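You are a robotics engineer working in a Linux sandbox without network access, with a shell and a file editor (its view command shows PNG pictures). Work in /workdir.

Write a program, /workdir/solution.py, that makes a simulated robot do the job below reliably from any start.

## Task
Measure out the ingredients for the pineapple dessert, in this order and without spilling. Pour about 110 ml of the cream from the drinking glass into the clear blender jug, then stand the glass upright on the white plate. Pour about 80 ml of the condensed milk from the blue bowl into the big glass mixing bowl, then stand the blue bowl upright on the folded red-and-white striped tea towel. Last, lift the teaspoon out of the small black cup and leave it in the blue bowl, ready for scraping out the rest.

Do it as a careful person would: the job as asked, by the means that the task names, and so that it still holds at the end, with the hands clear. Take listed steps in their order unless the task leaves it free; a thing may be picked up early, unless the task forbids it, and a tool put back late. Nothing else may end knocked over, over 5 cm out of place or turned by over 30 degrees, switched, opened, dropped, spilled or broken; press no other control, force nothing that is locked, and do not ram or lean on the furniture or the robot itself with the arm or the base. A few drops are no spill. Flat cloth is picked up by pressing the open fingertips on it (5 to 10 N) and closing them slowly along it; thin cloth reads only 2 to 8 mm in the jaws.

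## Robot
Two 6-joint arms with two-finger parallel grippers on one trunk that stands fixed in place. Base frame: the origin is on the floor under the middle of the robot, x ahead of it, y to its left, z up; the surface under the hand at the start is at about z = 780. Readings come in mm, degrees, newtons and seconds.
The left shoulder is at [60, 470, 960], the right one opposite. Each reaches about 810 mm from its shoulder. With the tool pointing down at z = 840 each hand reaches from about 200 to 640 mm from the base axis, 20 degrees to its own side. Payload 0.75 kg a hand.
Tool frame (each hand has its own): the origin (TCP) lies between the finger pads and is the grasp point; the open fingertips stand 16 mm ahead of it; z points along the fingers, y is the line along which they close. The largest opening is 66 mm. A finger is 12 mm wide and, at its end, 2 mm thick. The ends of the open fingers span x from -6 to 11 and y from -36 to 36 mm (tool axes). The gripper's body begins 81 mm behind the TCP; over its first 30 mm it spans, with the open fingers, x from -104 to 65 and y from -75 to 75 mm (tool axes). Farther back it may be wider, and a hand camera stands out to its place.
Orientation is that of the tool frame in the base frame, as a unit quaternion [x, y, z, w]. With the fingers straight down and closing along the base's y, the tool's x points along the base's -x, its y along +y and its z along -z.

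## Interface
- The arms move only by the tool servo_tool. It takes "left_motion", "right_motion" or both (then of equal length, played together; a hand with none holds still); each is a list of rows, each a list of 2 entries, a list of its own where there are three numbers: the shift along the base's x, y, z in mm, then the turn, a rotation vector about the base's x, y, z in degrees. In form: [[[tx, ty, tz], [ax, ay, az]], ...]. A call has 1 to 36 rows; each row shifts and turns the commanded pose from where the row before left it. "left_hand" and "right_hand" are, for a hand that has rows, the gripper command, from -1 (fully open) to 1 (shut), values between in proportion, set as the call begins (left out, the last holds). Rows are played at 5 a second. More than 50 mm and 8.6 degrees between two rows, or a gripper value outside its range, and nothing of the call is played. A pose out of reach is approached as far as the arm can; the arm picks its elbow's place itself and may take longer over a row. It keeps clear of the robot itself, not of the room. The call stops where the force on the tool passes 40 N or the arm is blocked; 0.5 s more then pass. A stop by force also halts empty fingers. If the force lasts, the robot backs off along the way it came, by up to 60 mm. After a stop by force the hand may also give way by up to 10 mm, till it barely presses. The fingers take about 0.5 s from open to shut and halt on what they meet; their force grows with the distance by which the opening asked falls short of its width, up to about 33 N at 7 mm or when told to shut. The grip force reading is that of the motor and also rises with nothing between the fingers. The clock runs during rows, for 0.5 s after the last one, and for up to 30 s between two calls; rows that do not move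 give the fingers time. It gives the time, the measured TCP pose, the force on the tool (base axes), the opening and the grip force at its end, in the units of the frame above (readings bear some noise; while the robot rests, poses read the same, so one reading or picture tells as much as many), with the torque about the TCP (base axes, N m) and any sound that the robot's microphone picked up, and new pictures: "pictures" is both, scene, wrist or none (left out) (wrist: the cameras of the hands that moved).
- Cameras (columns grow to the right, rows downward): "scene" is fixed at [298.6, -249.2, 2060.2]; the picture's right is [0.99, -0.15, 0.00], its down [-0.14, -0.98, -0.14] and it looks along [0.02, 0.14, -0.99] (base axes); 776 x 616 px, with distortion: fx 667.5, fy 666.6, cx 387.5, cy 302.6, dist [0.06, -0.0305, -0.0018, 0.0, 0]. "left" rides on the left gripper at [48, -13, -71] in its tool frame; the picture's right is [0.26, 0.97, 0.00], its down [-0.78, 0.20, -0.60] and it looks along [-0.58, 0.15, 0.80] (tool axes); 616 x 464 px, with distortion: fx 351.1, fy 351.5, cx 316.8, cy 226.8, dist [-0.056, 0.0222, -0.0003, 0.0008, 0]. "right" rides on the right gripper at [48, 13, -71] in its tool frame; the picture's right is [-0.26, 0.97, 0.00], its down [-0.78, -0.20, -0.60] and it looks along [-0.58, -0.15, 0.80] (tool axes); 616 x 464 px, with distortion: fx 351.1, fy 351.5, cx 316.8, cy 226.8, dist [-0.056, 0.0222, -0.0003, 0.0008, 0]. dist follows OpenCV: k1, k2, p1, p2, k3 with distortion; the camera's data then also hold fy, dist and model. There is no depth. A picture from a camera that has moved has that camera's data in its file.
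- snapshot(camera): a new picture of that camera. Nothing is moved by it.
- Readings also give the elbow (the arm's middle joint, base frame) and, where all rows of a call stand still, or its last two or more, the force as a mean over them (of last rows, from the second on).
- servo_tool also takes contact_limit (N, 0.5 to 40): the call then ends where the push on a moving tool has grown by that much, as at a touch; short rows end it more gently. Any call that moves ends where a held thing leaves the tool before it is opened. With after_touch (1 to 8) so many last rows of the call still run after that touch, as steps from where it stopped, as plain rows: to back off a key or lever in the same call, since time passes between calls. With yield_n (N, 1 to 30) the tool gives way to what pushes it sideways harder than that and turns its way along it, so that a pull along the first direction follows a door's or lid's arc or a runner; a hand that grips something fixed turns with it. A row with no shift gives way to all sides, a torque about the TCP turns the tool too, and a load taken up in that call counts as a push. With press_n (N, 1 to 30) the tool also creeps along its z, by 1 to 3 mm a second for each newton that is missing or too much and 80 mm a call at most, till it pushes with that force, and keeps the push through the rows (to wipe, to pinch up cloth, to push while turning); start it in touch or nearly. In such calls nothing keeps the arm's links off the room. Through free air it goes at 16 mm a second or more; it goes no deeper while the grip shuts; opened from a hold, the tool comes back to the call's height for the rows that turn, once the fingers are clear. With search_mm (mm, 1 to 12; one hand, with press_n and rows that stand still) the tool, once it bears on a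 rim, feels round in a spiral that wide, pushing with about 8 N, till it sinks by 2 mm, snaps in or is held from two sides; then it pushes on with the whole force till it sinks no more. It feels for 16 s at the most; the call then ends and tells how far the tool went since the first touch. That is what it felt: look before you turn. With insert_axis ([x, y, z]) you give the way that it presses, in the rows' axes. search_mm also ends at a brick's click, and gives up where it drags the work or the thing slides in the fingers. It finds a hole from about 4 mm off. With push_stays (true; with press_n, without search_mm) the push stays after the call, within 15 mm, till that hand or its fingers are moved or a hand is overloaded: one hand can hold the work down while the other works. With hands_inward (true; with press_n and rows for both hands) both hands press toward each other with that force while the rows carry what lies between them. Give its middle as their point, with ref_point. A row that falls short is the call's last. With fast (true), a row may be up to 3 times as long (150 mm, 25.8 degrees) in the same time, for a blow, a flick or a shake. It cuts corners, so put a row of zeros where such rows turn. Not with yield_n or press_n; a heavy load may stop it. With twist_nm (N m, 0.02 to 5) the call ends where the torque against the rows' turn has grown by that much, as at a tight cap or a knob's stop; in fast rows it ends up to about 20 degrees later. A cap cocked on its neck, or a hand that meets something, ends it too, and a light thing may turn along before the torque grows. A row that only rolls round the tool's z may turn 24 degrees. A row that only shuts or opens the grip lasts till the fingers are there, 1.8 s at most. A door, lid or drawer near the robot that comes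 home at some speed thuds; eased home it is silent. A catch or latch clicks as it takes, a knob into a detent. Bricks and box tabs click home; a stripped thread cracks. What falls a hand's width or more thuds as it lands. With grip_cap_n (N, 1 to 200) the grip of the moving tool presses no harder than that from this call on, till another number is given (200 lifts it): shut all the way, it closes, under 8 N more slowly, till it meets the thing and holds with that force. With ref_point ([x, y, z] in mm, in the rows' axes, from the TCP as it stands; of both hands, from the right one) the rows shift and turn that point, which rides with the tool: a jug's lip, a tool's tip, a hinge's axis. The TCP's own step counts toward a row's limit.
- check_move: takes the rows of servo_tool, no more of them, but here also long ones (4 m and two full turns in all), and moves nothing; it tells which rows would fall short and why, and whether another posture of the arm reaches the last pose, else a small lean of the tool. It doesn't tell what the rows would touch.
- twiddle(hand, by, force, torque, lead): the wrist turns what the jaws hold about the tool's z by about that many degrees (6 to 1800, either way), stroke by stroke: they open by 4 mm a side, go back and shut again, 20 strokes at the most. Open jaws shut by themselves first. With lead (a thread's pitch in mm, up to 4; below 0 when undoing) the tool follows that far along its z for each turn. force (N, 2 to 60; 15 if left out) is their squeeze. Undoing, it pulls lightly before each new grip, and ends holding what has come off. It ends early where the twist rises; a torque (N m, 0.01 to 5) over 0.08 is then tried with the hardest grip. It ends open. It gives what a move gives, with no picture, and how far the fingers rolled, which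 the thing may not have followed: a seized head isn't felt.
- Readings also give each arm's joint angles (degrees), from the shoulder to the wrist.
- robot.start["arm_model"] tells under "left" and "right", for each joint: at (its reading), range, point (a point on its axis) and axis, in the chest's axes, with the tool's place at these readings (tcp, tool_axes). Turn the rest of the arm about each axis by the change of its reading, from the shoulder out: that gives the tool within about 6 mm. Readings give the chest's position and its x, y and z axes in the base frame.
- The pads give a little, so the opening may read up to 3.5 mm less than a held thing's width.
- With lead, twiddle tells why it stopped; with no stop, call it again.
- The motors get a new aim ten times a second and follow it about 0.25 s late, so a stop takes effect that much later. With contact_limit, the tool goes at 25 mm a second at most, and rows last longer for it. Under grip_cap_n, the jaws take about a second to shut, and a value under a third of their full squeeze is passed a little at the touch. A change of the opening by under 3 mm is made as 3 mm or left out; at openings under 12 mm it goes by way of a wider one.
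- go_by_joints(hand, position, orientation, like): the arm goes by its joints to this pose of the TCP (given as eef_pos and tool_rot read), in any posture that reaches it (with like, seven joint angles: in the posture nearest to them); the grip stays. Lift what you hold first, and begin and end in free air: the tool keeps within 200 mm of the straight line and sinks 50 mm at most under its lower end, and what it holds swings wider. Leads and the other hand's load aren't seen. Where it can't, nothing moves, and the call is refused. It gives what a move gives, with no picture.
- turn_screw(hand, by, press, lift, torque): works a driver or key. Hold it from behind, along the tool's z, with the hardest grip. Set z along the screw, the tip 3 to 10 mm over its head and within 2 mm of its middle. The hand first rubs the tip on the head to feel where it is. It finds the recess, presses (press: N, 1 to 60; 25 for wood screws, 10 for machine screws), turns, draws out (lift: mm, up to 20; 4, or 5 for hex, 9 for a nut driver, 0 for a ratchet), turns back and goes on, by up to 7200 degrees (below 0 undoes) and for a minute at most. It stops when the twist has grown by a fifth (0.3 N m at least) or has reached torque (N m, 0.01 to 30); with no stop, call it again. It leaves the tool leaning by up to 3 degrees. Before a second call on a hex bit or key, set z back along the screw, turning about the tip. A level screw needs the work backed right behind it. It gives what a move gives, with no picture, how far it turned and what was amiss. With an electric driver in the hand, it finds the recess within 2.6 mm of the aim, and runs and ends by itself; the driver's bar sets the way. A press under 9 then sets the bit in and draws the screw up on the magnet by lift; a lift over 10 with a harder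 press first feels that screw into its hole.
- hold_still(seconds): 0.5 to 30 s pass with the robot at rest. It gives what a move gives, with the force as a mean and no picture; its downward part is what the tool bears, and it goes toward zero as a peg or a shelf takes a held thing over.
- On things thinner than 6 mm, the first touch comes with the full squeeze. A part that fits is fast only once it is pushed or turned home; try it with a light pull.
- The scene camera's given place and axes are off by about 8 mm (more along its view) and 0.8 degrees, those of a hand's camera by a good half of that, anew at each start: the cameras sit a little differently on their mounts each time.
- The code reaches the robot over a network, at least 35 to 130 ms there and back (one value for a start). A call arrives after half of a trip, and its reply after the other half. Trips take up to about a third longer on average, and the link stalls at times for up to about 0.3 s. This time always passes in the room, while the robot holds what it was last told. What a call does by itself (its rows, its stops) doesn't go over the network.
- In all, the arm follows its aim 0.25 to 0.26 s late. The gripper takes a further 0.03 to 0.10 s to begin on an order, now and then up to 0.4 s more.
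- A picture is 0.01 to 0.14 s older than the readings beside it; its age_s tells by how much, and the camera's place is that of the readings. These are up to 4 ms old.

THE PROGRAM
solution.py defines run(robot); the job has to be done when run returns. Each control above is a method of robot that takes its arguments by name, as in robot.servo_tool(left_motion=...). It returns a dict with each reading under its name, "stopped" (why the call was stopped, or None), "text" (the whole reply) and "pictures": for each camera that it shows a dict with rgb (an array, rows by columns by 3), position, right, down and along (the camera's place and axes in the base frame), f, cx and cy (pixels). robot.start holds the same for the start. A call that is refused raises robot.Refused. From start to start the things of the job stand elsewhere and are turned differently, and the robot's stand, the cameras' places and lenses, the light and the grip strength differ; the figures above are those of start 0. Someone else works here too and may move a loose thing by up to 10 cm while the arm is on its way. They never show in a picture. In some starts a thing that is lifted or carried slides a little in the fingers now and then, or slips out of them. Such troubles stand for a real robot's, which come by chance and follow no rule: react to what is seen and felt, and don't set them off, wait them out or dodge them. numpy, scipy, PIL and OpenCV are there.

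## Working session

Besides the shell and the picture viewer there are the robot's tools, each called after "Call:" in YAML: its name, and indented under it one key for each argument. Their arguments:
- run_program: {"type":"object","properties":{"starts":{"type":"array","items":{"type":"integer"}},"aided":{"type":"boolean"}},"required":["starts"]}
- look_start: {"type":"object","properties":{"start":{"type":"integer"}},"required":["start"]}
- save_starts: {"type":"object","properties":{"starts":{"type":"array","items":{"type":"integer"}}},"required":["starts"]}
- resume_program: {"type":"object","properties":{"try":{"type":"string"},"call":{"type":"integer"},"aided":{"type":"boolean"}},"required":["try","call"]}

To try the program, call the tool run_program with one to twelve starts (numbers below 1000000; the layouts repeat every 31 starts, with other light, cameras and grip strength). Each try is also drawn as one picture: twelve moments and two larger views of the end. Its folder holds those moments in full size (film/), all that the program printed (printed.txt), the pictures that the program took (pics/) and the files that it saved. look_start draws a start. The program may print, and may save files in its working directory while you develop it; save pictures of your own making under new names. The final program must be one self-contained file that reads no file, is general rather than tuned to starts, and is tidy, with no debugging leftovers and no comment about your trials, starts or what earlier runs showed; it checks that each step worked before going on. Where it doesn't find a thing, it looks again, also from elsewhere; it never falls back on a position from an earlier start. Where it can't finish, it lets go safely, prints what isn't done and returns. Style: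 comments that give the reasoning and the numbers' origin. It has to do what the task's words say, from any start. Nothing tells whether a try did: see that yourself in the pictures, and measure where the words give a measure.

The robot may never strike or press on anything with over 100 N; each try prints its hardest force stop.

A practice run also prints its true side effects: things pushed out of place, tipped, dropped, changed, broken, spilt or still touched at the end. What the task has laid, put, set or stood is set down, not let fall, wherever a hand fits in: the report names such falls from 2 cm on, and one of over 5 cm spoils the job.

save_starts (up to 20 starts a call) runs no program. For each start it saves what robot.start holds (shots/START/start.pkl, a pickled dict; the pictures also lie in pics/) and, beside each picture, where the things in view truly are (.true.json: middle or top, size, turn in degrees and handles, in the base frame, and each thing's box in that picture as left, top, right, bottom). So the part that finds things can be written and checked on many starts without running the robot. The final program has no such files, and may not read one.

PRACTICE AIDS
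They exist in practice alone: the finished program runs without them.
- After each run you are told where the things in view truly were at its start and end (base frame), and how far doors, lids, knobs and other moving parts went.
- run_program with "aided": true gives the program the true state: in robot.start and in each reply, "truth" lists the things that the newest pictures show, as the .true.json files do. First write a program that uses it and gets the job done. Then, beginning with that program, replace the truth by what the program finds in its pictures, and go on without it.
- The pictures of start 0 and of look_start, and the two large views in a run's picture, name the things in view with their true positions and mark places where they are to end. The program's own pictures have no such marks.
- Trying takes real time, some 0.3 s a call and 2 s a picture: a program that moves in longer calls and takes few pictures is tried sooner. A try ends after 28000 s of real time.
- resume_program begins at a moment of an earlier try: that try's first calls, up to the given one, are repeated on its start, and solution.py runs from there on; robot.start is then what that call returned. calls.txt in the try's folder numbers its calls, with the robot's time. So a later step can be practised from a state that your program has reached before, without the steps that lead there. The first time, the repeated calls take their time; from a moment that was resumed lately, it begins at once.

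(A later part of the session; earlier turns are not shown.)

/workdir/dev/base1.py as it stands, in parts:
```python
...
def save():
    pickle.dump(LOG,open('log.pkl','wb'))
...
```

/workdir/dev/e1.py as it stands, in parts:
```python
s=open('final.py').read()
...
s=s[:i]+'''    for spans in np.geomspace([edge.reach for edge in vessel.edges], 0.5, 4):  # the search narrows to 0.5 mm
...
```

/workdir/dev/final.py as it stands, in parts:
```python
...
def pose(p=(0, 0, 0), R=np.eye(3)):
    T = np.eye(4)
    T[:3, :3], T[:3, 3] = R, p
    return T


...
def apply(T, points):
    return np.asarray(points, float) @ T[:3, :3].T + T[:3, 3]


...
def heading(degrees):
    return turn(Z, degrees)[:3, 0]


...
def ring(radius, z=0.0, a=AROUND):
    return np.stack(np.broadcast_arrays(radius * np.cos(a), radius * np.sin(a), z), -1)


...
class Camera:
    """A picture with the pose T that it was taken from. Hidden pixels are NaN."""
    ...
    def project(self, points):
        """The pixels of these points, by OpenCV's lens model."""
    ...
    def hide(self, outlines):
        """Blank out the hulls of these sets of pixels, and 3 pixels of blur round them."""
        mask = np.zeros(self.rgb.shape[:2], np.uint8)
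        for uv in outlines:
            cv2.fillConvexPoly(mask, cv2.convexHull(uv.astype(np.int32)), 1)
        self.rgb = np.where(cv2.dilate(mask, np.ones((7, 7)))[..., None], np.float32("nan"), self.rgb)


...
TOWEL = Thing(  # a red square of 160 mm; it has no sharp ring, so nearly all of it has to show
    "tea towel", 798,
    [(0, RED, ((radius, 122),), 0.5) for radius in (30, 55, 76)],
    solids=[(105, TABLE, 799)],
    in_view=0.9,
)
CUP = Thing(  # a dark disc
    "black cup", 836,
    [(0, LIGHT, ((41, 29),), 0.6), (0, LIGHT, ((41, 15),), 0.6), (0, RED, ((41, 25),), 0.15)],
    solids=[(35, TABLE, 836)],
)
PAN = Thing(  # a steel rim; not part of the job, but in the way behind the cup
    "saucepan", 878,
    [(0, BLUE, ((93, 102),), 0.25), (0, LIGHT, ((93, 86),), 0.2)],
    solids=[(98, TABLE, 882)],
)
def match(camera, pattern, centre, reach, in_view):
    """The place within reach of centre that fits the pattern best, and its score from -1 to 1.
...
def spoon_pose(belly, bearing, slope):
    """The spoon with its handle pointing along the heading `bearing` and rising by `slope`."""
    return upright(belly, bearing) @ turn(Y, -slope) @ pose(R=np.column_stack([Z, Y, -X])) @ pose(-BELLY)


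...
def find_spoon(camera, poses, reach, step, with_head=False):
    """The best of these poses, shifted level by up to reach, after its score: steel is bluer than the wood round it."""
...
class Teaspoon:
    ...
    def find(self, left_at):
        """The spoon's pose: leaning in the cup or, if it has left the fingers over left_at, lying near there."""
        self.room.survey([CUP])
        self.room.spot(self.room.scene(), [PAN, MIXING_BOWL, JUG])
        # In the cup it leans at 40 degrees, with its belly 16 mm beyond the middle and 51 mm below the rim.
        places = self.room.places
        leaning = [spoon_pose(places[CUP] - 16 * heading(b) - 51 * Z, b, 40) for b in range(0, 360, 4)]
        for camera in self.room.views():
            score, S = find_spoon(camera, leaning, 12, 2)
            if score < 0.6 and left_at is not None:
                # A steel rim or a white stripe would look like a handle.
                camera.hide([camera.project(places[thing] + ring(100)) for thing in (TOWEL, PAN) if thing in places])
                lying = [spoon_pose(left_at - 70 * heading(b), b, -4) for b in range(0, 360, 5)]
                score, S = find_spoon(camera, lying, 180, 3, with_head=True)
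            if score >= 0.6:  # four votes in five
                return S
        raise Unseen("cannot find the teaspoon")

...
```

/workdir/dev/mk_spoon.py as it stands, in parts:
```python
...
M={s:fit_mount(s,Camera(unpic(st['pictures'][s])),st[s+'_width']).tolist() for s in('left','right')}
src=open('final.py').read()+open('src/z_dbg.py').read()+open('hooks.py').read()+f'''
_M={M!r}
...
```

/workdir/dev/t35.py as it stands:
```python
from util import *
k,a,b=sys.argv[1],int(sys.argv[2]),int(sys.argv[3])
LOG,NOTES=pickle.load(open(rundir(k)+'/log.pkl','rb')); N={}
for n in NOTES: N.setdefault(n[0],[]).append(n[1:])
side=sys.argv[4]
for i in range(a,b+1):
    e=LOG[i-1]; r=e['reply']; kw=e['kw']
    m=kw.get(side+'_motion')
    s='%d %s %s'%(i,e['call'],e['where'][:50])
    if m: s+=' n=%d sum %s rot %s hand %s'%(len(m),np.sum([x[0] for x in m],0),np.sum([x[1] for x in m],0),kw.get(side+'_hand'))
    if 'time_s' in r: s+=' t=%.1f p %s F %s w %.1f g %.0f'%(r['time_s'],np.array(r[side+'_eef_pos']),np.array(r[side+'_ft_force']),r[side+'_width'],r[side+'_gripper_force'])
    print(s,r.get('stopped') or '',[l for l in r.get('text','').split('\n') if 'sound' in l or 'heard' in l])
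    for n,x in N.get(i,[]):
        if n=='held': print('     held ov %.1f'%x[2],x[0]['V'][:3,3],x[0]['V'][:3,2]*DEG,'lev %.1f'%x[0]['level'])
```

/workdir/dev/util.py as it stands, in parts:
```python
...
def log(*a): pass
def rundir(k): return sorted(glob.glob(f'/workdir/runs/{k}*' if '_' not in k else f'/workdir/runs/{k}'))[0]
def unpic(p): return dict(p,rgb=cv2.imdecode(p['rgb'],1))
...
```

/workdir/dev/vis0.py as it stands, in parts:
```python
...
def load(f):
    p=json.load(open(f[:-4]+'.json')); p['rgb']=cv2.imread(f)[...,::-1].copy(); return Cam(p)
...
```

View /workdir/runs/038_start114/film.png

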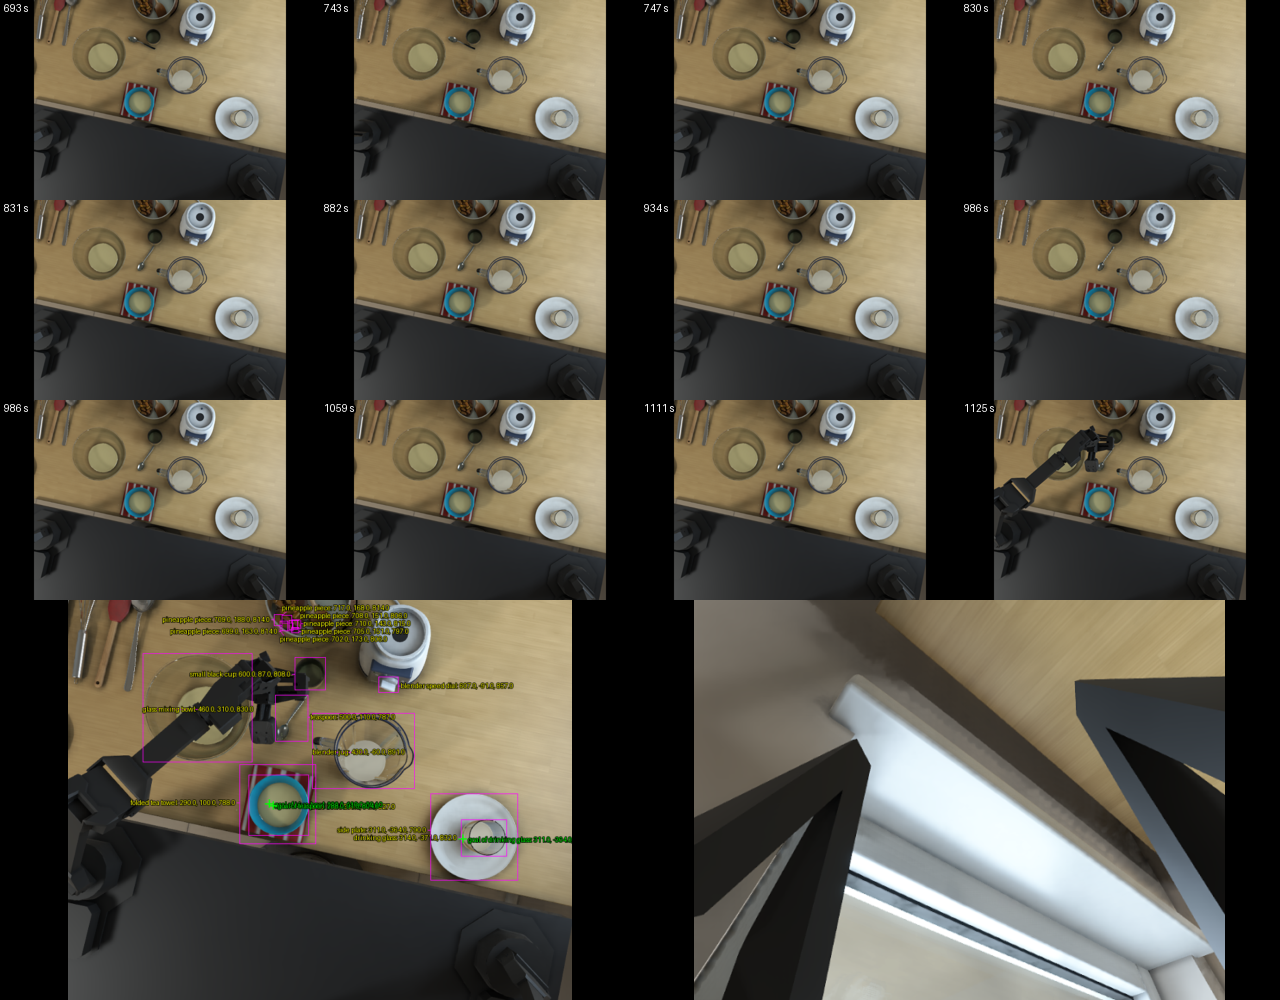

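```bash
cd /workdir/dev; python3 t35.py 038_start114 36 56 left | cut -c1-220; python3 - <<'E'
from util import *
from PIL import Image
LOG,NOTES=pickle.load(open(rundir('038_start114')+'/log.pkl','rb'))
for i,e in enumerate(LOG):
    r=e['reply']
    if 'time_s' in r and 'shut_on' in e['where']:
        R=Rotation.from_quat(r['left_tool_rot']).as_matrix(); print(i+1,'x',R[:,0].round(2),'y',R[:,1].round(2),'z',R[:,2].round(2),r['left_width'],r['left_eef_pos'])
    if 40<i<54 and 'text' in r: print(i+1,[l for l in r['text'].split('\n') if 'sound' in l.lower() or 'mic' in l.lower() or 'thud' in l.lower()])
# scores of both readings of the scene picture
for i,e in enumerate(LOG):
    r=e['reply']; sp=[n for n in NOTES if n[0]==i+1 and n[1]=='spoon']
    if sp and 'scene' in r['pictures'] and i<80:
        c=Camera(unpic(r['pictures']['scene'])); cup=[n for n in NOTES if n[0]<=i+1 and n[1]=='spot' and n[2][0]=='black cup'][-1][2][1]
        p,_=match(c,CUP.pattern,cup,60,.8)
        leaning=[spoon_pose(p-16*heading(b)-51*Z,b,40) for b in range(0,360,4)]
        a=find_spoon(c,leaning,12,2)[0]; a2=find_spoon(c,leaning,12,2,True)[0]
        c.hide([c.project(np.array(q)+ring(100)) for q in ((290,100,798),(760,115,878))])
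        lying=[spoon_pose(np.array([540,120,780.])-70*heading(b),b,-4) for b in range(0,360,5)]
        s2,F=find_spoon(c,lying,180,3,True); print(i+1,'leaning %.2f (head %.2f) lying %.2f'%(a,a2,s2),F[:3,3])
fs=['336_left','349_left','369_left','378_left']
ims=[Image.open('../runs/038_start114/pics/%s.png'%f).convert('RGB') for f in fs]
w,h=ims[0].size
S=Image.new('RGB',(2*w,2*h))
for i,m in enumerate(ims): S.paste(m,((i%2)*w,(i//2)*h))
S.save('s.jpg',quality=88)
E
```

```text
36 servo_tool play<follow<reach<close_in<pick n=2 sum [-1.1 -1.8 -0.4] rot [-0.  -0.  -0.3] hand 0.0 t=774.9 p [566.5 149.4 809.6] F [-10.5   7.1   4.7] w 33.0 g 0  []
37 servo_tool play<follow<reach<close_in<pick n=2 sum [-1.9 -1.  -0.4] rot [ 0.2  0.3 -0.1] hand 0.0 t=775.9 p [566.5 149.4 809.5] F [-8.8  7.4  2.8] w 33.0 g 0  []
38 snapshot look<sight<close_in<pick  []
39 servo_tool play<lower_until_borne<pick n=2 sum [ 0.   0.  -2.5] rot [-0. -0. -0.] hand None t=776.9 p [566.5 149.5 809.4] F [-3.4  5.2  5.8] w 33.0 g 0  []
40 servo_tool play<lower_until_borne<pick n=2 sum [ 0.   0.  -2.5] rot [-0. -0. -0.] hand None t=777.9 p [567.  148.9 808.6] F [-1.9  4.2  5.8] w 33.0 g 0  []
41 servo_tool play<lower_until_borne<pick n=2 sum [ 0.   0.  -2.5] rot [-0. -0. -0.] hand None t=778.8 p [566.6 149.3 805.5] F [-9.1  8.9  5.2] w 33.0 g 0  []
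42 servo_tool play<lower_until_borne<pick n=2 sum [ 0.   0.  -2.5] rot [-0. -0. -0.] hand None t=779.8 p [567.5 148.5 804.3] F [0.4 1.  7.3] w 33.0 g 0  []
43 servo_tool play<lower_until_borne<pick n=2 sum [ 0.   0.  -2.5] rot [-0. -0. -0.] hand None t=780.8 p [567.6 148.1 802.7] F [-1.   3.   7.4] w 33.0 g 0  []
44 servo_tool play<lower_until_borne<pick n=2 sum [ 0.   0.  -2.5] rot [-0. -0. -0.] hand None t=781.7 p [567.4 147.9 799.5] F [0.4 0.8 8.7] w 32.9 g 0  []
45 servo_tool play<lower_until_borne<pick n=2 sum [ 0.   0.  -2.5] rot [-0. -0. -0.] hand None t=782.7 p [567.5 147.9 799.4] F [ 0.6  0.8 11.8] w 33.1 g 0  []
46 servo_tool play<lower_until_borne<pick n=2 sum [ 0.   0.  -2.5] rot [-0. -0. -0.] hand None t=783.6 p [567.7 147.8 799.4] F [-0.2  1.5 12. ] w 33.3 g 0  []
47 servo_tool play<lower_until_borne<pick n=2 sum [0. 0. 3.] rot [-0. -0. -0.] hand None t=784.6 p [567.7 147.8 799.4] F [-5.1  6.4 10.7] w 33.3 g 1  []
48 servo_tool play<shut_on<pick n=6 sum [0. 0. 0.] rot [-0. -0. -0.] hand 1.0 t=786.6 p [567.  146.6 796.4] F [-2.1  1.6  6.2] w 4.2 g 33  []
49 servo_tool play<follow<reach<pick n=15 sum [ -5.2 -29.5  80. ] rot [-0. -0. -0.] hand None t=790.1 p [559.1 118.6 862.6] F [-19.3  16.5  -4. ] w 0.0 g 30  []
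50 servo_tool play<release<withdraw<recover n=3 sum [0. 0. 0.] rot [-0. -0. -0.] hand 0.3939393939393939 t=791.5 p [558.8 118.  863.1] F [-15.3  12.8  -1.8] w 20.0 g 0  []
51 servo_tool play<release<withdraw<recover n=3 sum [0. 0. 0.] rot [-0. -0. -0.] hand 0.0 t=792.9 p [559.2 117.8 867.1] F [-22.1  18.4  -3.1] w 33.0 g 0  []
52 servo_tool play<follow<reach<withdraw<recover n=12 sum [ 0.  0. 70.] rot [-0. -0. -0.] hand None t=795.8 p [560.8 116.4 940.1] F [-21.1  16.7  -4.3] w 33.0 g 0  []
53 servo_tool play<travel<park<withdraw<recover n=36 sum [-101.4  445.2  155.9] rot [-11.8   6.6  93.4] hand -1.0 t=803.8 p [ 466.9  559.5 1090. ] F [19.3  3.1  7.7] w 66.0 g 0  []
54 servo_tool play<travel<park<withdraw<recover n=19 sum [-174.    67.7   13.9] rot [-5.2  1.9 45.4] hand -1.0 t=808.1 p [ 291.   629.2 1112.2] F [11.3  7.6  7.1] w 66.0 g 0  []
55 servo_tool play<travel<in_bowl n=36 sum [  42.5 -405.6 -111. ] rot [  32.1    7.1 -132.9] hand -1.0 t=816.0 p [ 329.4  222.5 1008.1] F [ 1.4 -1.1  6.2] w 66.0 g 0  []
56 servo_tool play<travel<in_bowl n=12 sum [-118.7 -112.2  -26.8] rot [  9.8  -4.7 -41.2] hand -1.0 t=819.0 p [210.  110.6 978.8] F [-0.1 -1.3  4.9] w 66.0 g 0  []
42 []
43 []
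44 []
45 []
46 []
47 []
48 x [0.3 1.  0.1] y [ 0.9 -0.3  0.2] z [ 0.3  0.  -1. ] 4.2 [567.0, 146.6, 796.4]
48 []
49 []
50 []
51 []
52 []
53 []
54 []
22 leaning 0.16 (head 0.06) lying 0.94 [561.6  64.5 782.6]
62 leaning 0.82 (head 0.38) lying 1.00 [571.6  73.6 782.6]
76 leaning 0.87 (head 0.37) lying 0.99 [571.6  73.6 782.6]
```

View /workdir/dev/s.jpg

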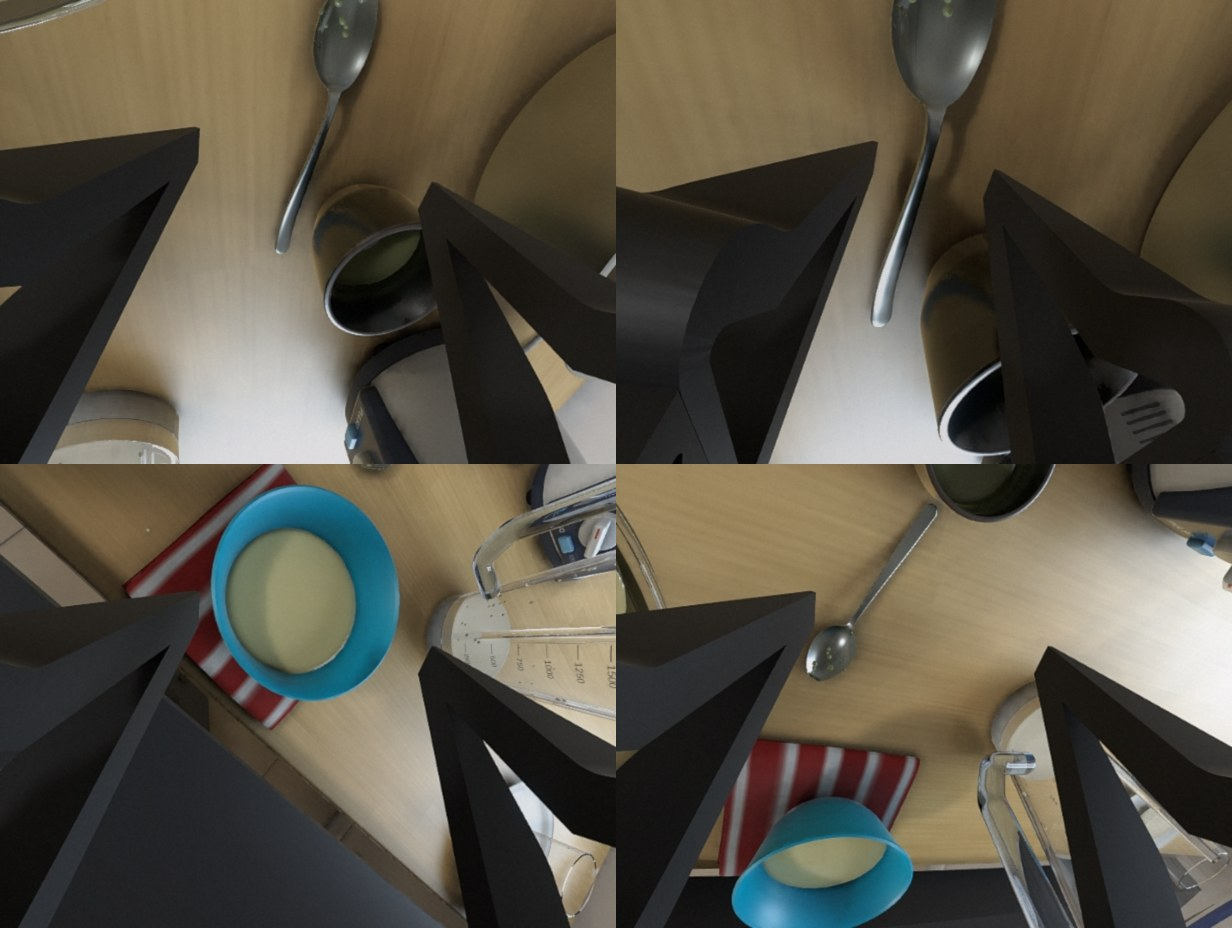

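```bash
cd /workdir/dev; python3 - <<'E'
s=open('final.py').read()
def rep(a,b):
    global s
    assert s.count(a)==1,(s.count(a),a)
    s=s.replace(a,b)
rep('''            score, S = find_spoon(camera, leaning, 12, 2)
            if score < 0.6 and left_at is not None:
                # A steel rim or a white stripe would look like a handle.
                camera.hide([camera.project(places[thing] + ring(100)) for thing in (TOWEL, PAN) if thing in places])
                lying = [spoon_pose(left_at - 70 * heading(b), b, -4) for b in range(0, 360, 5)]
                score, S = find_spoon(camera, lying, 180, 3, with_head=True)
''','''            finds = [find_spoon(camera, leaning, 12, 2)]
            if left_at is not None:
                # A steel rim or a white stripe would look like a handle.
                camera.hide([camera.project(places[thing] + ring(100)) for thing in (TOWEL, PAN) if thing in places])
                lying = [spoon_pose(left_at - 70 * heading(b), b, -4) for b in range(0, 360, 5)]
                finds.append(find_spoon(camera, lying, 180, 3, with_head=True))
            score, S = max(finds, key=lambda pair: pair[0])
''')
open('final.py','w').write(s)
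E
cat > t65.py <<'E'
from util import *
from multiprocessing import Pool
def one(n):
    st=pickle.load(open(f'../shots/{n}/start.pkl','rb')); c=Camera(st['pictures']['scene'])
    f=lambda t:match(c,t.pattern,np.array([460,-60,t.top]),(340,580),.8)
    p,sc=f(CUP)
    leaning=[spoon_pose(p-16*heading(b)-51*Z,b,40) for b in range(0,360,4)]
    a=find_spoon(c,leaning,12,2)[0]
    c.hide([c.project(q+ring(100)) for q in (f(TOWEL)[0],p+(157,29,42))])
    lying=[spoon_pose(np.r_[p[:2]+(-15,55),780.]-70*heading(b),b,-4) for b in range(0,360,5)]
    return n,round(float(sc),2),round(float(a),2),round(float(find_spoon(c,lying,180,3,True)[0]),2)
if __name__=='__main__':
    with Pool() as P: print(P.map(one,range(0,31,2)))
E
time python3 t65.py; sed -n '318,326p' ../runs/038_start114/calls.txt; python3 mk_spoon.py 032_start114 dropped "[559,118]" 0 "[288,91,0]"
```

```text
[(0, 0.9, 1.0, 0.57), (2, 0.85, 1.0, 0.55), (4, 0.86, 1.0, 0.62), (6, 0.9, 1.0, 0.6), (8, 0.9, 1.0, 0.49), (10, 0.8, 1.0, 0.68), (12, 0.89, 1.0, 0.55), (14, 0.91, 1.0, 0.56), (16, 0.87, 0.99, 0.52), (18, 0.85, 0.99, 0.46), (20, 0.83, 1.0, 0.52), (22, 0.89, 1.0, 0.52), (24, 0.86, 1.0, 0.5), (26, 0.8, 0.99, 0.52), (28, 0.82, 0.98, 0.52), (30, 0.82, 0.99, 0.48)]
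318 795.8 s servo_tool
319 803.8 s servo_tool
320 808.1 s servo_tool
321 816.0 s servo_tool
322 819.0 s servo_tool
323 819.0 s snapshot
324 827.4 s servo_tool
325 830.4 s servo_tool
326 830.4 s snapshot
real	1m2.817s
user	1m44.174s
sys	0m19.268s
```

Call:
resume_program:
  try: "038_start114"
  call: 320

```text
start 114: the program ran to its end; ended at 1019 s after 87 calls; force stops 0; side effects: none; picture: runs/039_start114/film.png
truly, at the start (base frame, mm): drinking glass middle [587.0, -301.0, 826.0], turned 136.0 degrees; blender jug middle [430.0, -60.0, 891.0], turned -90.0 degrees; side plate middle [311.0, -364.0, 790.0], turned 99.0 degrees; blue bowl middle [460.0, 110.0, 811.0], turned -90.0 degrees; glass mixing bowl middle [460.0, 310.0, 830.0], turned -90.0 degrees; folded tea towel middle [290.0, 100.0, 788.0], turned -90.0 degrees; teaspoon middle [592.0, 124.0, 834.0], turned -75.0 degrees; filler cap middle [320.0, 700.0, 801.0], turned -90.0 degrees; blender lid middle [320.0, 700.0, 792.0], turned -90.0 degrees
truly, at the end (base frame, mm): drinking glass middle [314.0, -371.0, 832.0], turned 167.0 degrees; blender jug middle [430.0, -60.0, 891.0], turned -90.0 degrees; side plate middle [311.0, -364.0, 790.0], turned 99.0 degrees; blue bowl middle [262.0, 22.0, 811.0], turned -127.0 degrees; glass mixing bowl middle [460.0, 310.0, 830.0], turned -90.0 degrees; folded tea towel middle [298.0, 145.0, 788.0], turned -96.0 degrees; teaspoon middle [241.0, 3.0, 819.0], turned 13.0 degrees; blender lid middle [320.0, 700.0, 792.0], turned -90.0 degrees; whisk middle [610.0, 635.0, 807.0], turned 2.0 degrees
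truly, parts that move: kitchen scale tare button slides from 0 (shut) to 2 (open) mm: -0 at the start, -0 to -0 on the way, -0 at the end; blender speed dial turns from 0 (shut) to 135 (open) degrees: 0 at the start, 0 to 0 on the way, 0 at the end; pulse button slides from 0 (shut) to 3 (open) mm: -0 at the start, -0 to -0 on the way, -0 at the end
1.4 202.7] ax [ 27.8  21.2 -45.4] lev 0.00 up [ 27.8  21.2 -45.4] share 0.99 0.00 516.35
#9 standing p [-32.2  11.  143.7] ax [ 29.   21.2 -44.6] lev 33.09 up [ 29.   21.2 -44.6] share 1.00 0.58 146.04
#11 standing p [-35.4  14.3 136.3] ax [ 31.3  19.5 -43.8] lev 33.11 up [ 31.3  19.5 -43.8] share 1.00 0.60 145.88
Trying again: test.
#14 best grip the blue bowl 23.80 -60
#17 standing p [-30.5  11.4 147.3] ax [ 29.8  19.7 -44.8] lev 0.00 up [ 29.8  19.7 -44.8] share 1.00 0.00 516.35
#20 spot black cup [604.4  92.  836. ] 0.89 survey
#21 spot saucepan [759.6 130.8 878. ] 0.55 find
#21 spot mixing bowl [538.1 308.1 881. ] 0.29 find
#21 spot mixing bowl [459.  314.9 881. ] 1.00 find
#21 spot blender jug [ 433.9  -75.1 1001. ] 0.77 find
#22 spoon 0.16 [694.3  69.4 881. ] [42.9 -9.1 36.8]
#22 spoon 0.93 [543.4  23.5 782.6] [  9.9 -56.3  -4. ]
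#22 best grip the teaspoon -0.05 
#25 spoon 0.59 [546.4  17.5 782.6] [ 13.8 -55.5  -4. ]
#28 spoon 0.68 [550.9   1.  782.6] [ 13.8 -55.5  -4. ]
#30 spoon 0.59 [552.4  -2.  782.6] [ 13.8 -55.5  -4. ]
#32 spoon 0.48 [544.9  16.  782.6] [ 13.8 -55.5  -4. ]
Trying again: cannot make out the teaspoon.
#36 best grip the blue bowl 23.90 -60
#39 standing p [-29.3  10.3 146.9] ax [ 29.6  19.7 -44.9] lev 0.00 up [ 29.6  19.7 -44.9] share 1.00 0.00 516.35
#42 spot black cup [604.1  92.  836. ] 0.88 survey
#43 spot saucepan [759.2 130.8 878. ] 0.55 find
#43 spot mixing bowl [403.7 345.5 881. ] 0.30 find
#43 spot mixing bowl [459.1 315.1 881. ] 1.00 find
#43 spot blender jug [ 432.5  -75.8 1001. ] 0.77 find
#44 spoon 0.14 [669.7  57.7 881. ] [ 37.2 -23.3  36.8]
#44 spoon 0.90 [543.4  26.5 782.6] [  9.9 -56.3  -4. ]
#44 best grip the teaspoon 1.89 
#47 spoon 0.82 [540.4  25.  782.6] [  9.9 -56.3  -4. ]
#49 spoon 0.81 [541.9  13.  782.6] [  9.9 -56.3  -4. ]
#51 spoon 0.73 [543.4   4.  782.6] [  9.9 -56.3  -4. ]
#53 spoon 0.68 [550.9   1.  782.6] [ 13.8 -55.5  -4. ]
#55 spoon 0.70 [549.4  -2.  782.6] [ 13.8 -55.5  -4. ]
#64 best lay down the teaspoon 39.62 [220 28]
#69 standing p [70.8 -6.3 44.5] ax [-40.6  13.6 -38.1] lev 0.00 up [-40.6  13.6 -38.1] share 0.94 0.00 516.35
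#72 standing p [41. -5.  2.] ax [-38.7  10.7 -40.9] lev 0.00 up [-38.7  10.7 -40.9] share 0.96 0.00 516.35
#74 standing p [-7.4 71.1 62.1] ax [-38.9  16.5 -38.6] lev 0.00 up [-38.9  16.5 -38.6] share 1.00 0.00 516.35
#83 best grip the blue bowl 9.07 -65
#86 standing p [-34.4 -32.7 126.5] ax [ 30.   18.9 -45. ] lev 0.00 up [ 30.   18.9 -45. ] share 0.98 0.00 516.35
Done.
```

```bash
cd /workdir/dev; cp final.py ../solution.py; python3 t35.py 039_start114 60 87 left | cut -c1-220; ls ../runs/039_start114/pics | grep png | tr '\n' ' '; python3 - <<'E'
from util import *
from PIL import Image
import glob
fs=sorted(glob.glob('../runs/039_start114/pics/*_left.png'))[-4:]
print(fs)
ims=[Image.open(f).convert('RGB') for f in fs]
w,h=ims[0].size
S=Image.new('RGB',(2*w,2*h))
for i,m in enumerate(ims): S.paste(m,((i%2)*w,(i//2)*h))
S.save('s.jpg',quality=88)
E
```

```text
60 servo_tool play<lower_until_borne<pick n=2 sum [ 0.   0.  -2.5] rot [-0. -0. -0.] hand None t=949.1 p [526.9  77.7 800.2] F [-4.9  5.  10.7] w 33.1 g 0  []
61 servo_tool play<lower_until_borne<pick n=2 sum [ 0.   0.  -2.5] rot [-0. -0. -0.] hand None t=950.1 p [527.2  77.5 800.2] F [-5.7  4.5  9.8] w 33.1 g 1  []
62 servo_tool play<lower_until_borne<pick n=2 sum [0. 0. 3.] rot [-0. -0. -0.] hand None t=951.0 p [527.2  77.5 800.1] F [-4.4  5.3  7.5] w 33.1 g 1  []
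63 servo_tool play<shut_on<pick n=6 sum [0. 0. 0.] rot [-0. -0. -0.] hand 1.0 t=953.0 p [527.5  76.4 800. ] F [-0.7  0.5  4.6] w 5.5 g 33  []
64 servo_tool play<follow<reach<pick n=15 sum [  5.2 -29.5  80. ] rot [-0. -0. -0.] hand None t=956.5 p [533.6  47.8 875.9] F [-23.2  23.8  -2.6] w 5.5 g 33  []
65 servo_tool play<follow<reach<carry<lay n=12 sum [ 0. 90. 50.] rot [-0. -0. -0.] hand None t=960.0 p [531.8 134.9 907.1] F [ 21.3 -17.    0.6] w 5.5 g 33  []
66 servo_tool play<follow<reach<carry<lay n=3 sum [ 1.8  2.9 18.8] rot [-1.1 -1.6  0.3] hand None t=961.1 p [534.6 136.9 926.9] F [ 14.8 -10.9  -2.5] w 5.5 g 33  []
67 servo_tool play<follow<reach<carry<lay n=36 sum [-268.7  -60.7   -1. ] rot [-29.7   9.4 -63.8] hand None t=968.9 p [270.4  78.  939.9] F [ 10.8 -10.6  -3.5] w 5.5 g 33  []
68 servo_tool play<follow<reach<carry<lay n=3 sum [ -4.5  -1.8 -14. ] rot [-0.5  0.2 -0.4] hand None t=970.0 p [264.1  76.2 935. ] F [ 6.8 -3.7  2.2] w 5.5 g 33  []
69 snapshot look<sight_bowl<lay  []
70 servo_tool play<follow<reach<lay n=9 sum [  5.9  -7.1 -46.2] rot [0.6 0.6 0.4] hand None t=972.9 p [269.7  68.5 893.8] F [2.3 0.  5.1] w 5.5 g 33  []
71 servo_tool play<follow<reach<lay n=2 sum [ 0.3  0.6 -5. ] rot [ 0.9  0.6 -0. ] hand None t=973.9 p [268.4  70.6 885.8] F [-9.4  9.2  2.2] w 5.5 g 33  []
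72 snapshot look<sight_bowl<lay  []
73 servo_tool play<follow<reach<lay n=6 sum [  2.5   7.5 -24.2] rot [-0.5 -0.3 -0.1] hand None t=976.2 p [270.   75.9 864.7] F [ 2.2 -2.3  6.4] w 5.5 g 33  []
74 snapshot look<sight_bowl<lay  []
75 servo_tool play<follow<reach<arrive<lay n=29 sum [   6.5 -101.   -27.2] rot [ 0.2 -0.1  0.4] hand None t=983.0 p [280.5 -24.4 846.5] F [-8.6 14.7 15.8] w 2.0 g 33  []
76 servo_tool play<follow<reach<arrive<lay n=4 sum [-4.  -0.7 -9. ] rot [ 0.9  0.  -0.6] hand None t=984.4 p [279.2 -27.8 844.6] F [-4.9 12.  19.4] w 1.8 g 33  []
77 servo_tool play<follow<reach<arrive<lay n=4 sum [-2.7  2.7 -7.1] rot [ 0.6  0.7 -0.3] hand None t=985.7 p [278.9 -28.  844.4] F [-2.8  7.7 22.6] w 1.8 g 33  []
78 servo_tool play<follow<reach<arrive<lay n=4 sum [-2.4  2.9 -6.9] rot [0.9 0.6 0. ] hand None t=987.1 p [278.7 -28.1 844.4] F [-4.   7.9 25.1] w 1.8 g 32  []
79 servo_tool play<release<lay n=3 sum [0. 0. 0.] rot [0. 0. 0.] hand 0.3939393939393939 t=988.4 p [273.5 -25.9 828.9] F [ 6.2 -7.9 15.1] w 19.5 g 0  []
80 servo_tool play<release<lay n=3 sum [0. 0. 0.] rot [0. 0. 0.] hand 0.0 t=989.8 p [272.7 -26.4 829.9] F [ 3.7 -6.  14.8] w 32.2 g 0  []
81 servo_tool play<lay n=2 sum [0. 0. 0.] rot [0. 0. 0.] hand -0.5151515151515151 t=991.0 p [272.3 -27.  830.5] F [ 1.7 -3.7 14.7] w 49.3 g 0  []
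82 servo_tool play<follow<reach<lay n=12 sum [17.9 31.1 59.8] rot [0. 0. 0.] hand None t=993.9 p [284.2  13.2 854.5] F [  9.  -12.6  -7.3] w 50.2 g 0  []
83 servo_tool play<follow<reach<lay n=7 sum [ 6.  -9.1 35.8] rot [-3.8 -2.2  0.3] hand None t=995.9 p [289.    6.  884.7] F [-2.   1.  -8.3] w 50.2 g 0  []
84 servo_tool play<travel<in_bowl n=36 sum [-71.4  19.3  67.8] rot [ 36.7 -53.  -13.2] hand -1.0 t=1004.0 p [221.7  23.4 954.9] F [ 1.7  0.5 -7.6] w 66.0 g 0  []
85 servo_tool play<travel<in_bowl n=10 sum [-3.5 -9.4 -5.6] rot [ -3.3 -14.    1.9] hand -1.0 t=1006.5 p [218.4  12.7 968.2] F [ 1.  -6.5  5.1] w 66.0 g 0  []
86 snapshot look<sight_bowl<in_bowl  []
87 servo_tool play<travel<park n=36 sum [167.9 508.2 113.2] rot [-33.    6.1 133.1] hand -1.0 t=1015.0 p [ 390.9  518.4 1076.6] F [14.8  0.5  3.5] w 66.0 g 0  []
369_scene.png 370_scene.png 373_left.png 375_left.png 377_left.png 383_left.png 387_scene.png 388_scene.png 389_scene.png 392_left.png 395_left.png 397_left.png 399_left.png 407_left.png 410_scene.png 411_scene.png 412_scene.png 415_left.png 417_left.png 419_left.png 421_left.png 423_left.png 437_left.png 441_left.png 443_left.png 455_left.png ['../runs/039_start114/pics/437_left.png', '../runs/039_start114/pics/441_left.png', '../runs/039_start114/pics/443_left.png', '../runs/039_start114/pics/455_left.png']
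```

View /workdir/dev/s.jpg

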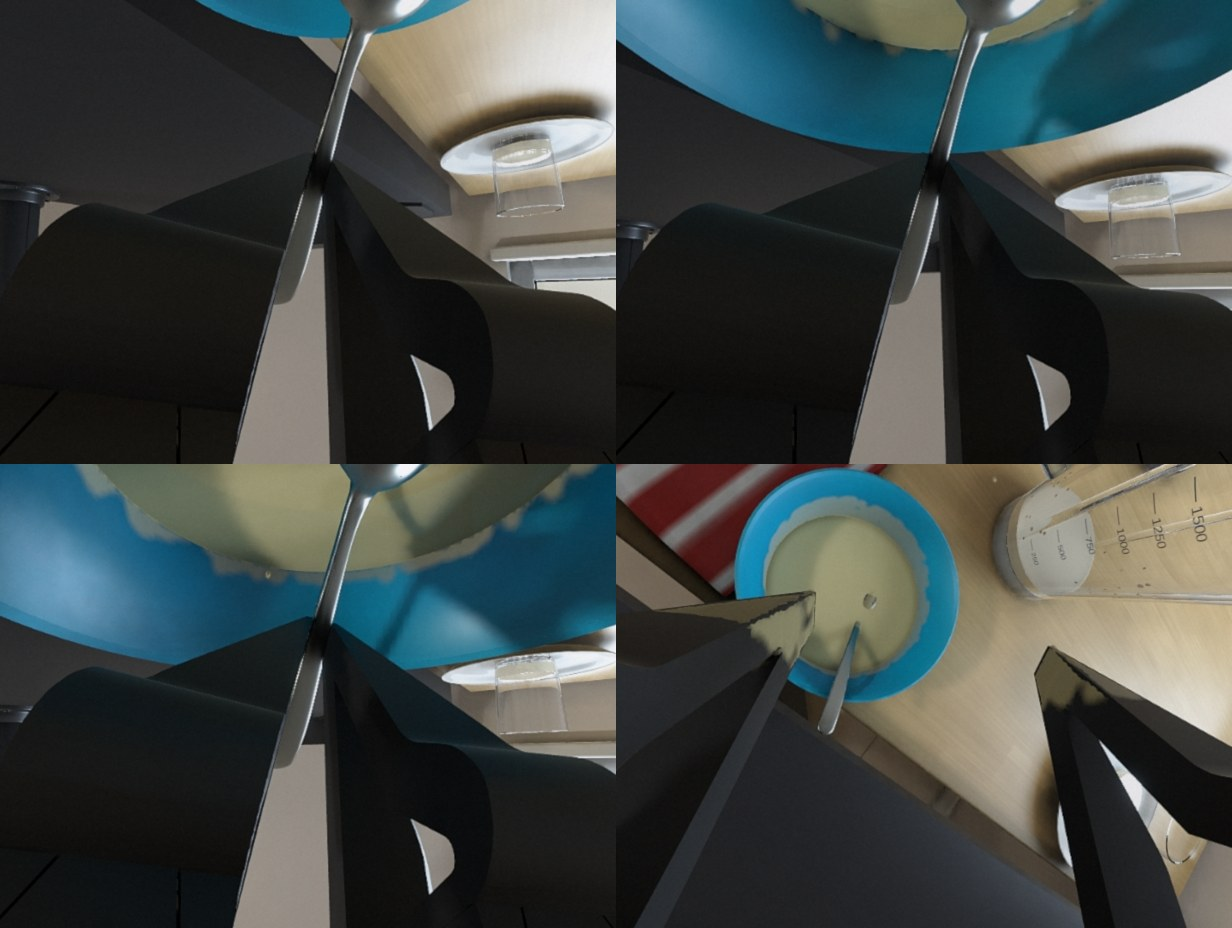

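View /workdir/runs/039_start114/film.png

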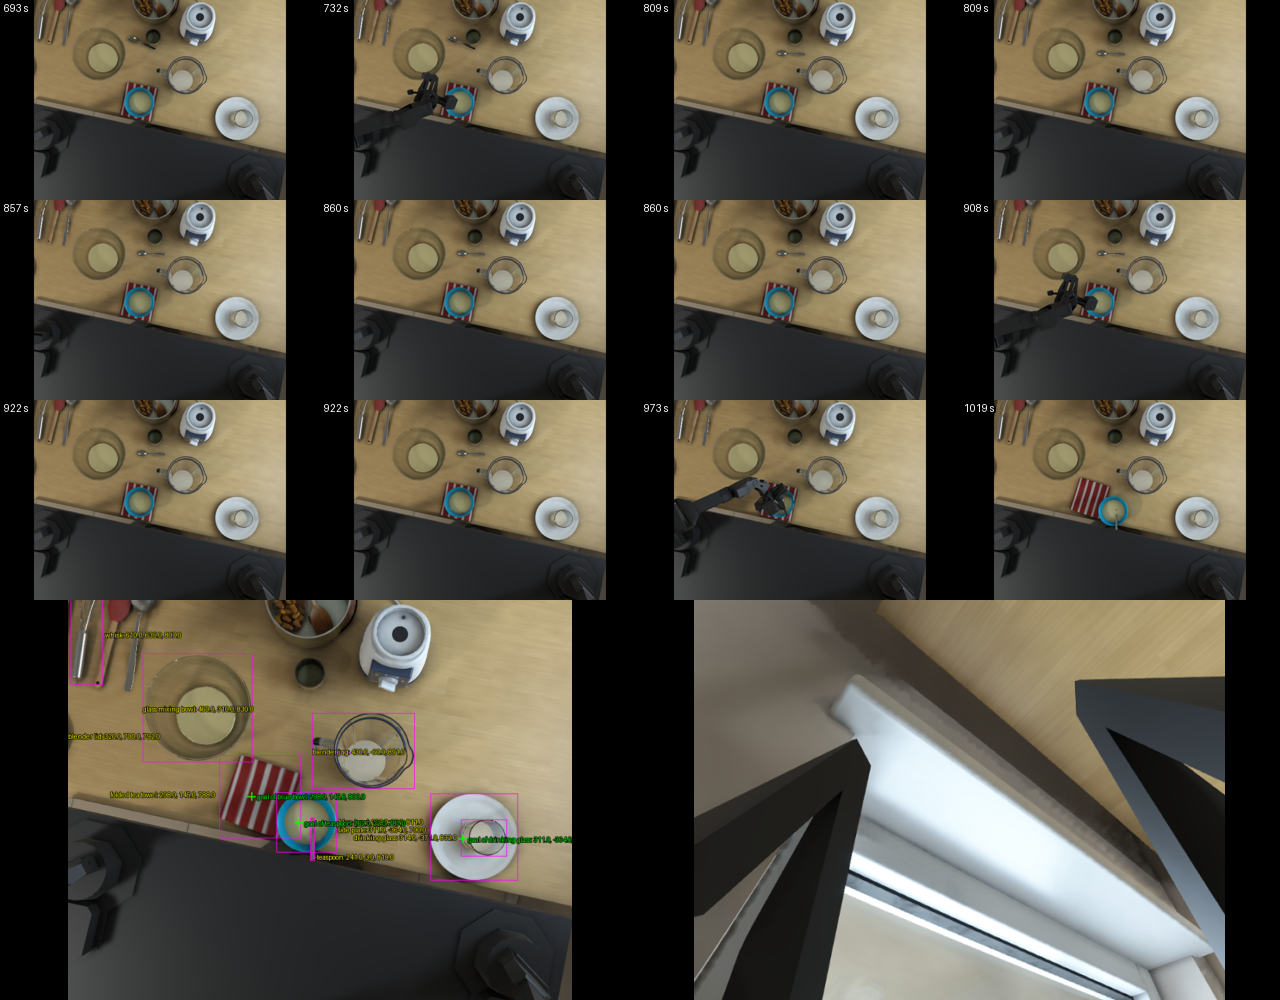

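```bash
cd /workdir/dev; cat > t66.py <<'E'
from util import *
import glob,os
for d in sorted(glob.glob('../runs/03[129]*')+glob.glob('../runs/024*')):
    f=d+'/log.pkl'
    if not os.path.exists(f): continue
    LOG,NOTES=pickle.load(open(f,'rb')); last=None; P=[]
    N={}
    for n in NOTES: N.setdefault(n[0],[]).append(n)
    for i,e in enumerate(LOG):
        r=e['reply']
        if 'time_s' in r: last=r
        if 'sight_bowl<lay' in e['where']:
            s=[n for n in N.get(i+1,[]) if n[1]=='standing']
            if not s: continue
            s=s[0][2][0]; T=pose(last['left_eef_pos'],Rotation.from_quat(last['left_tool_rot']).as_matrix())
            P.append((apply(T,s['V'][:3,3]),s['rim_share']))
    if P: print(os.path.basename(d),' '.join('%.2f'%p[1] for p in P),'|',' '.join(str((b[0]-a[0]).round(0)) for a,b in zip(P,P[1:])))
E
python3 t66.py
```

```text
024_start64 0.80 0.91 0.93 0.94 0.93 | [  9. -33.  32.] [-6. -9.  4.] [-7. -3. -2.] [-3. -2. -2.]
024_start66 0.94 0.91 0.93 | [ 0.  2. -1.] [ 0.  2. -1.]
024_start67 0.92 0.93 0.96 | [-0. -0. -0.] [-0. -0. -0.]
024_start68 0.96 0.92 0.96 | [-1. -3. -1.] [-1. -1. -0.]
024_start70 0.85 0.94 0.92 0.92 | [-4. -3.  2.] [-5. -2. -0.] [-3. -2.  0.]
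024_start72 0.93 0.94 0.91 | [ 2.  0. -1.] [ 1. -0. -0.]
024_start73 0.94 0.94 0.94 | [-4.  0. -1.] [-2. -1.  0.]
024_start77 0.93 0.91 0.92 | [-1. -3. -0.] [-0. -1.  0.]
024_start81 0.93 0.95 0.95 | [-1.  1. -3.] [-0.  2. -1.]
024_start82 0.91 0.90 0.93 | [ 0. -3. -1.] [ 1. -1. -0.]
024_start83 0.93 0.96 0.92 | [-2.  1. -0.] [-1.  1. -1.]
031_start100 0.92 0.96 0.94 | [ 1. -1. -0.] [ 2.  1. -1.]
031_start105 0.86 0.96 0.81 0.60 | [-1.  0. -1.] [-2. -0. -4.] [-7.  2. -3.]
031_start86 0.96 0.96 0.93 | [ 0.  0. -1.] [-0. -0. -1.]
031_start87 0.96 0.93 0.91 | [-0. -2. -0.] [-0. -1. -0.]
031_start88 0.94 0.95 0.94 | [ 1. -0. -1.] [ 1. -0. -1.]
031_start89 0.98 0.98 0.98 1.00 | [-2.  0.  0.] [ 3.  1. -1.] [ 2.  0. -1.]
031_start90 0.94 0.93 0.89 0.90 | [-2. -1. -0.] [ 2.  2. -1.] [ 2.  2. -1.]
031_start91 0.97 1.00 1.00 | [-1.  1. -0.] [-1.  0.  0.]
031_start94 0.92 0.93 0.94 | [-2. -5.  0.] [ 1. -2.  1.]
031_start96 0.98 0.96 0.98 | [-1.  2. -2.] [-0.  1. -1.]
032_start105 0.80 0.95 0.98 0.82 | [-1.  0. -1.] [-2. -1.  0.] [-3.  1. -6.]
032_start110 1.00 1.00 1.00 | [ 1.  2. -2.] [ 0.  1. -1.]
032_start111 0.94 0.96 0.96 | [-0.  0. -1.] [ 0. -0. -0.]
032_start112 0.96 0.96 0.98 | [-0.  1. -3.] [-0.  2. -1.]
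032_start113 0.94 0.94 0.95 | [ 1. -1. -0.] [ 1. -1. -1.]
032_start115 1.00 0.97 0.98 0.98 | [-3.  2. -2.] [-3. -1.  1.] [-2. -1.  0.]
032_start116 0.97 0.96 0.98 | [-0. -2. -1.] [-0. -1.  0.]
032_start117 0.97 0.96 0.96 | [-0. -0. -1.] [-0.  0. -1.]
032_start118 0.95 0.96 0.96 | [-0. -2. -0.] [-0. -1. -0.]
032_start85 0.95 0.96 0.95 | [-0. -2. -1.] [ 0. -1.  0.]
039_start114 0.94 0.96 1.00 | [0. 8. 1.] [   2. -103.  -15.]
```

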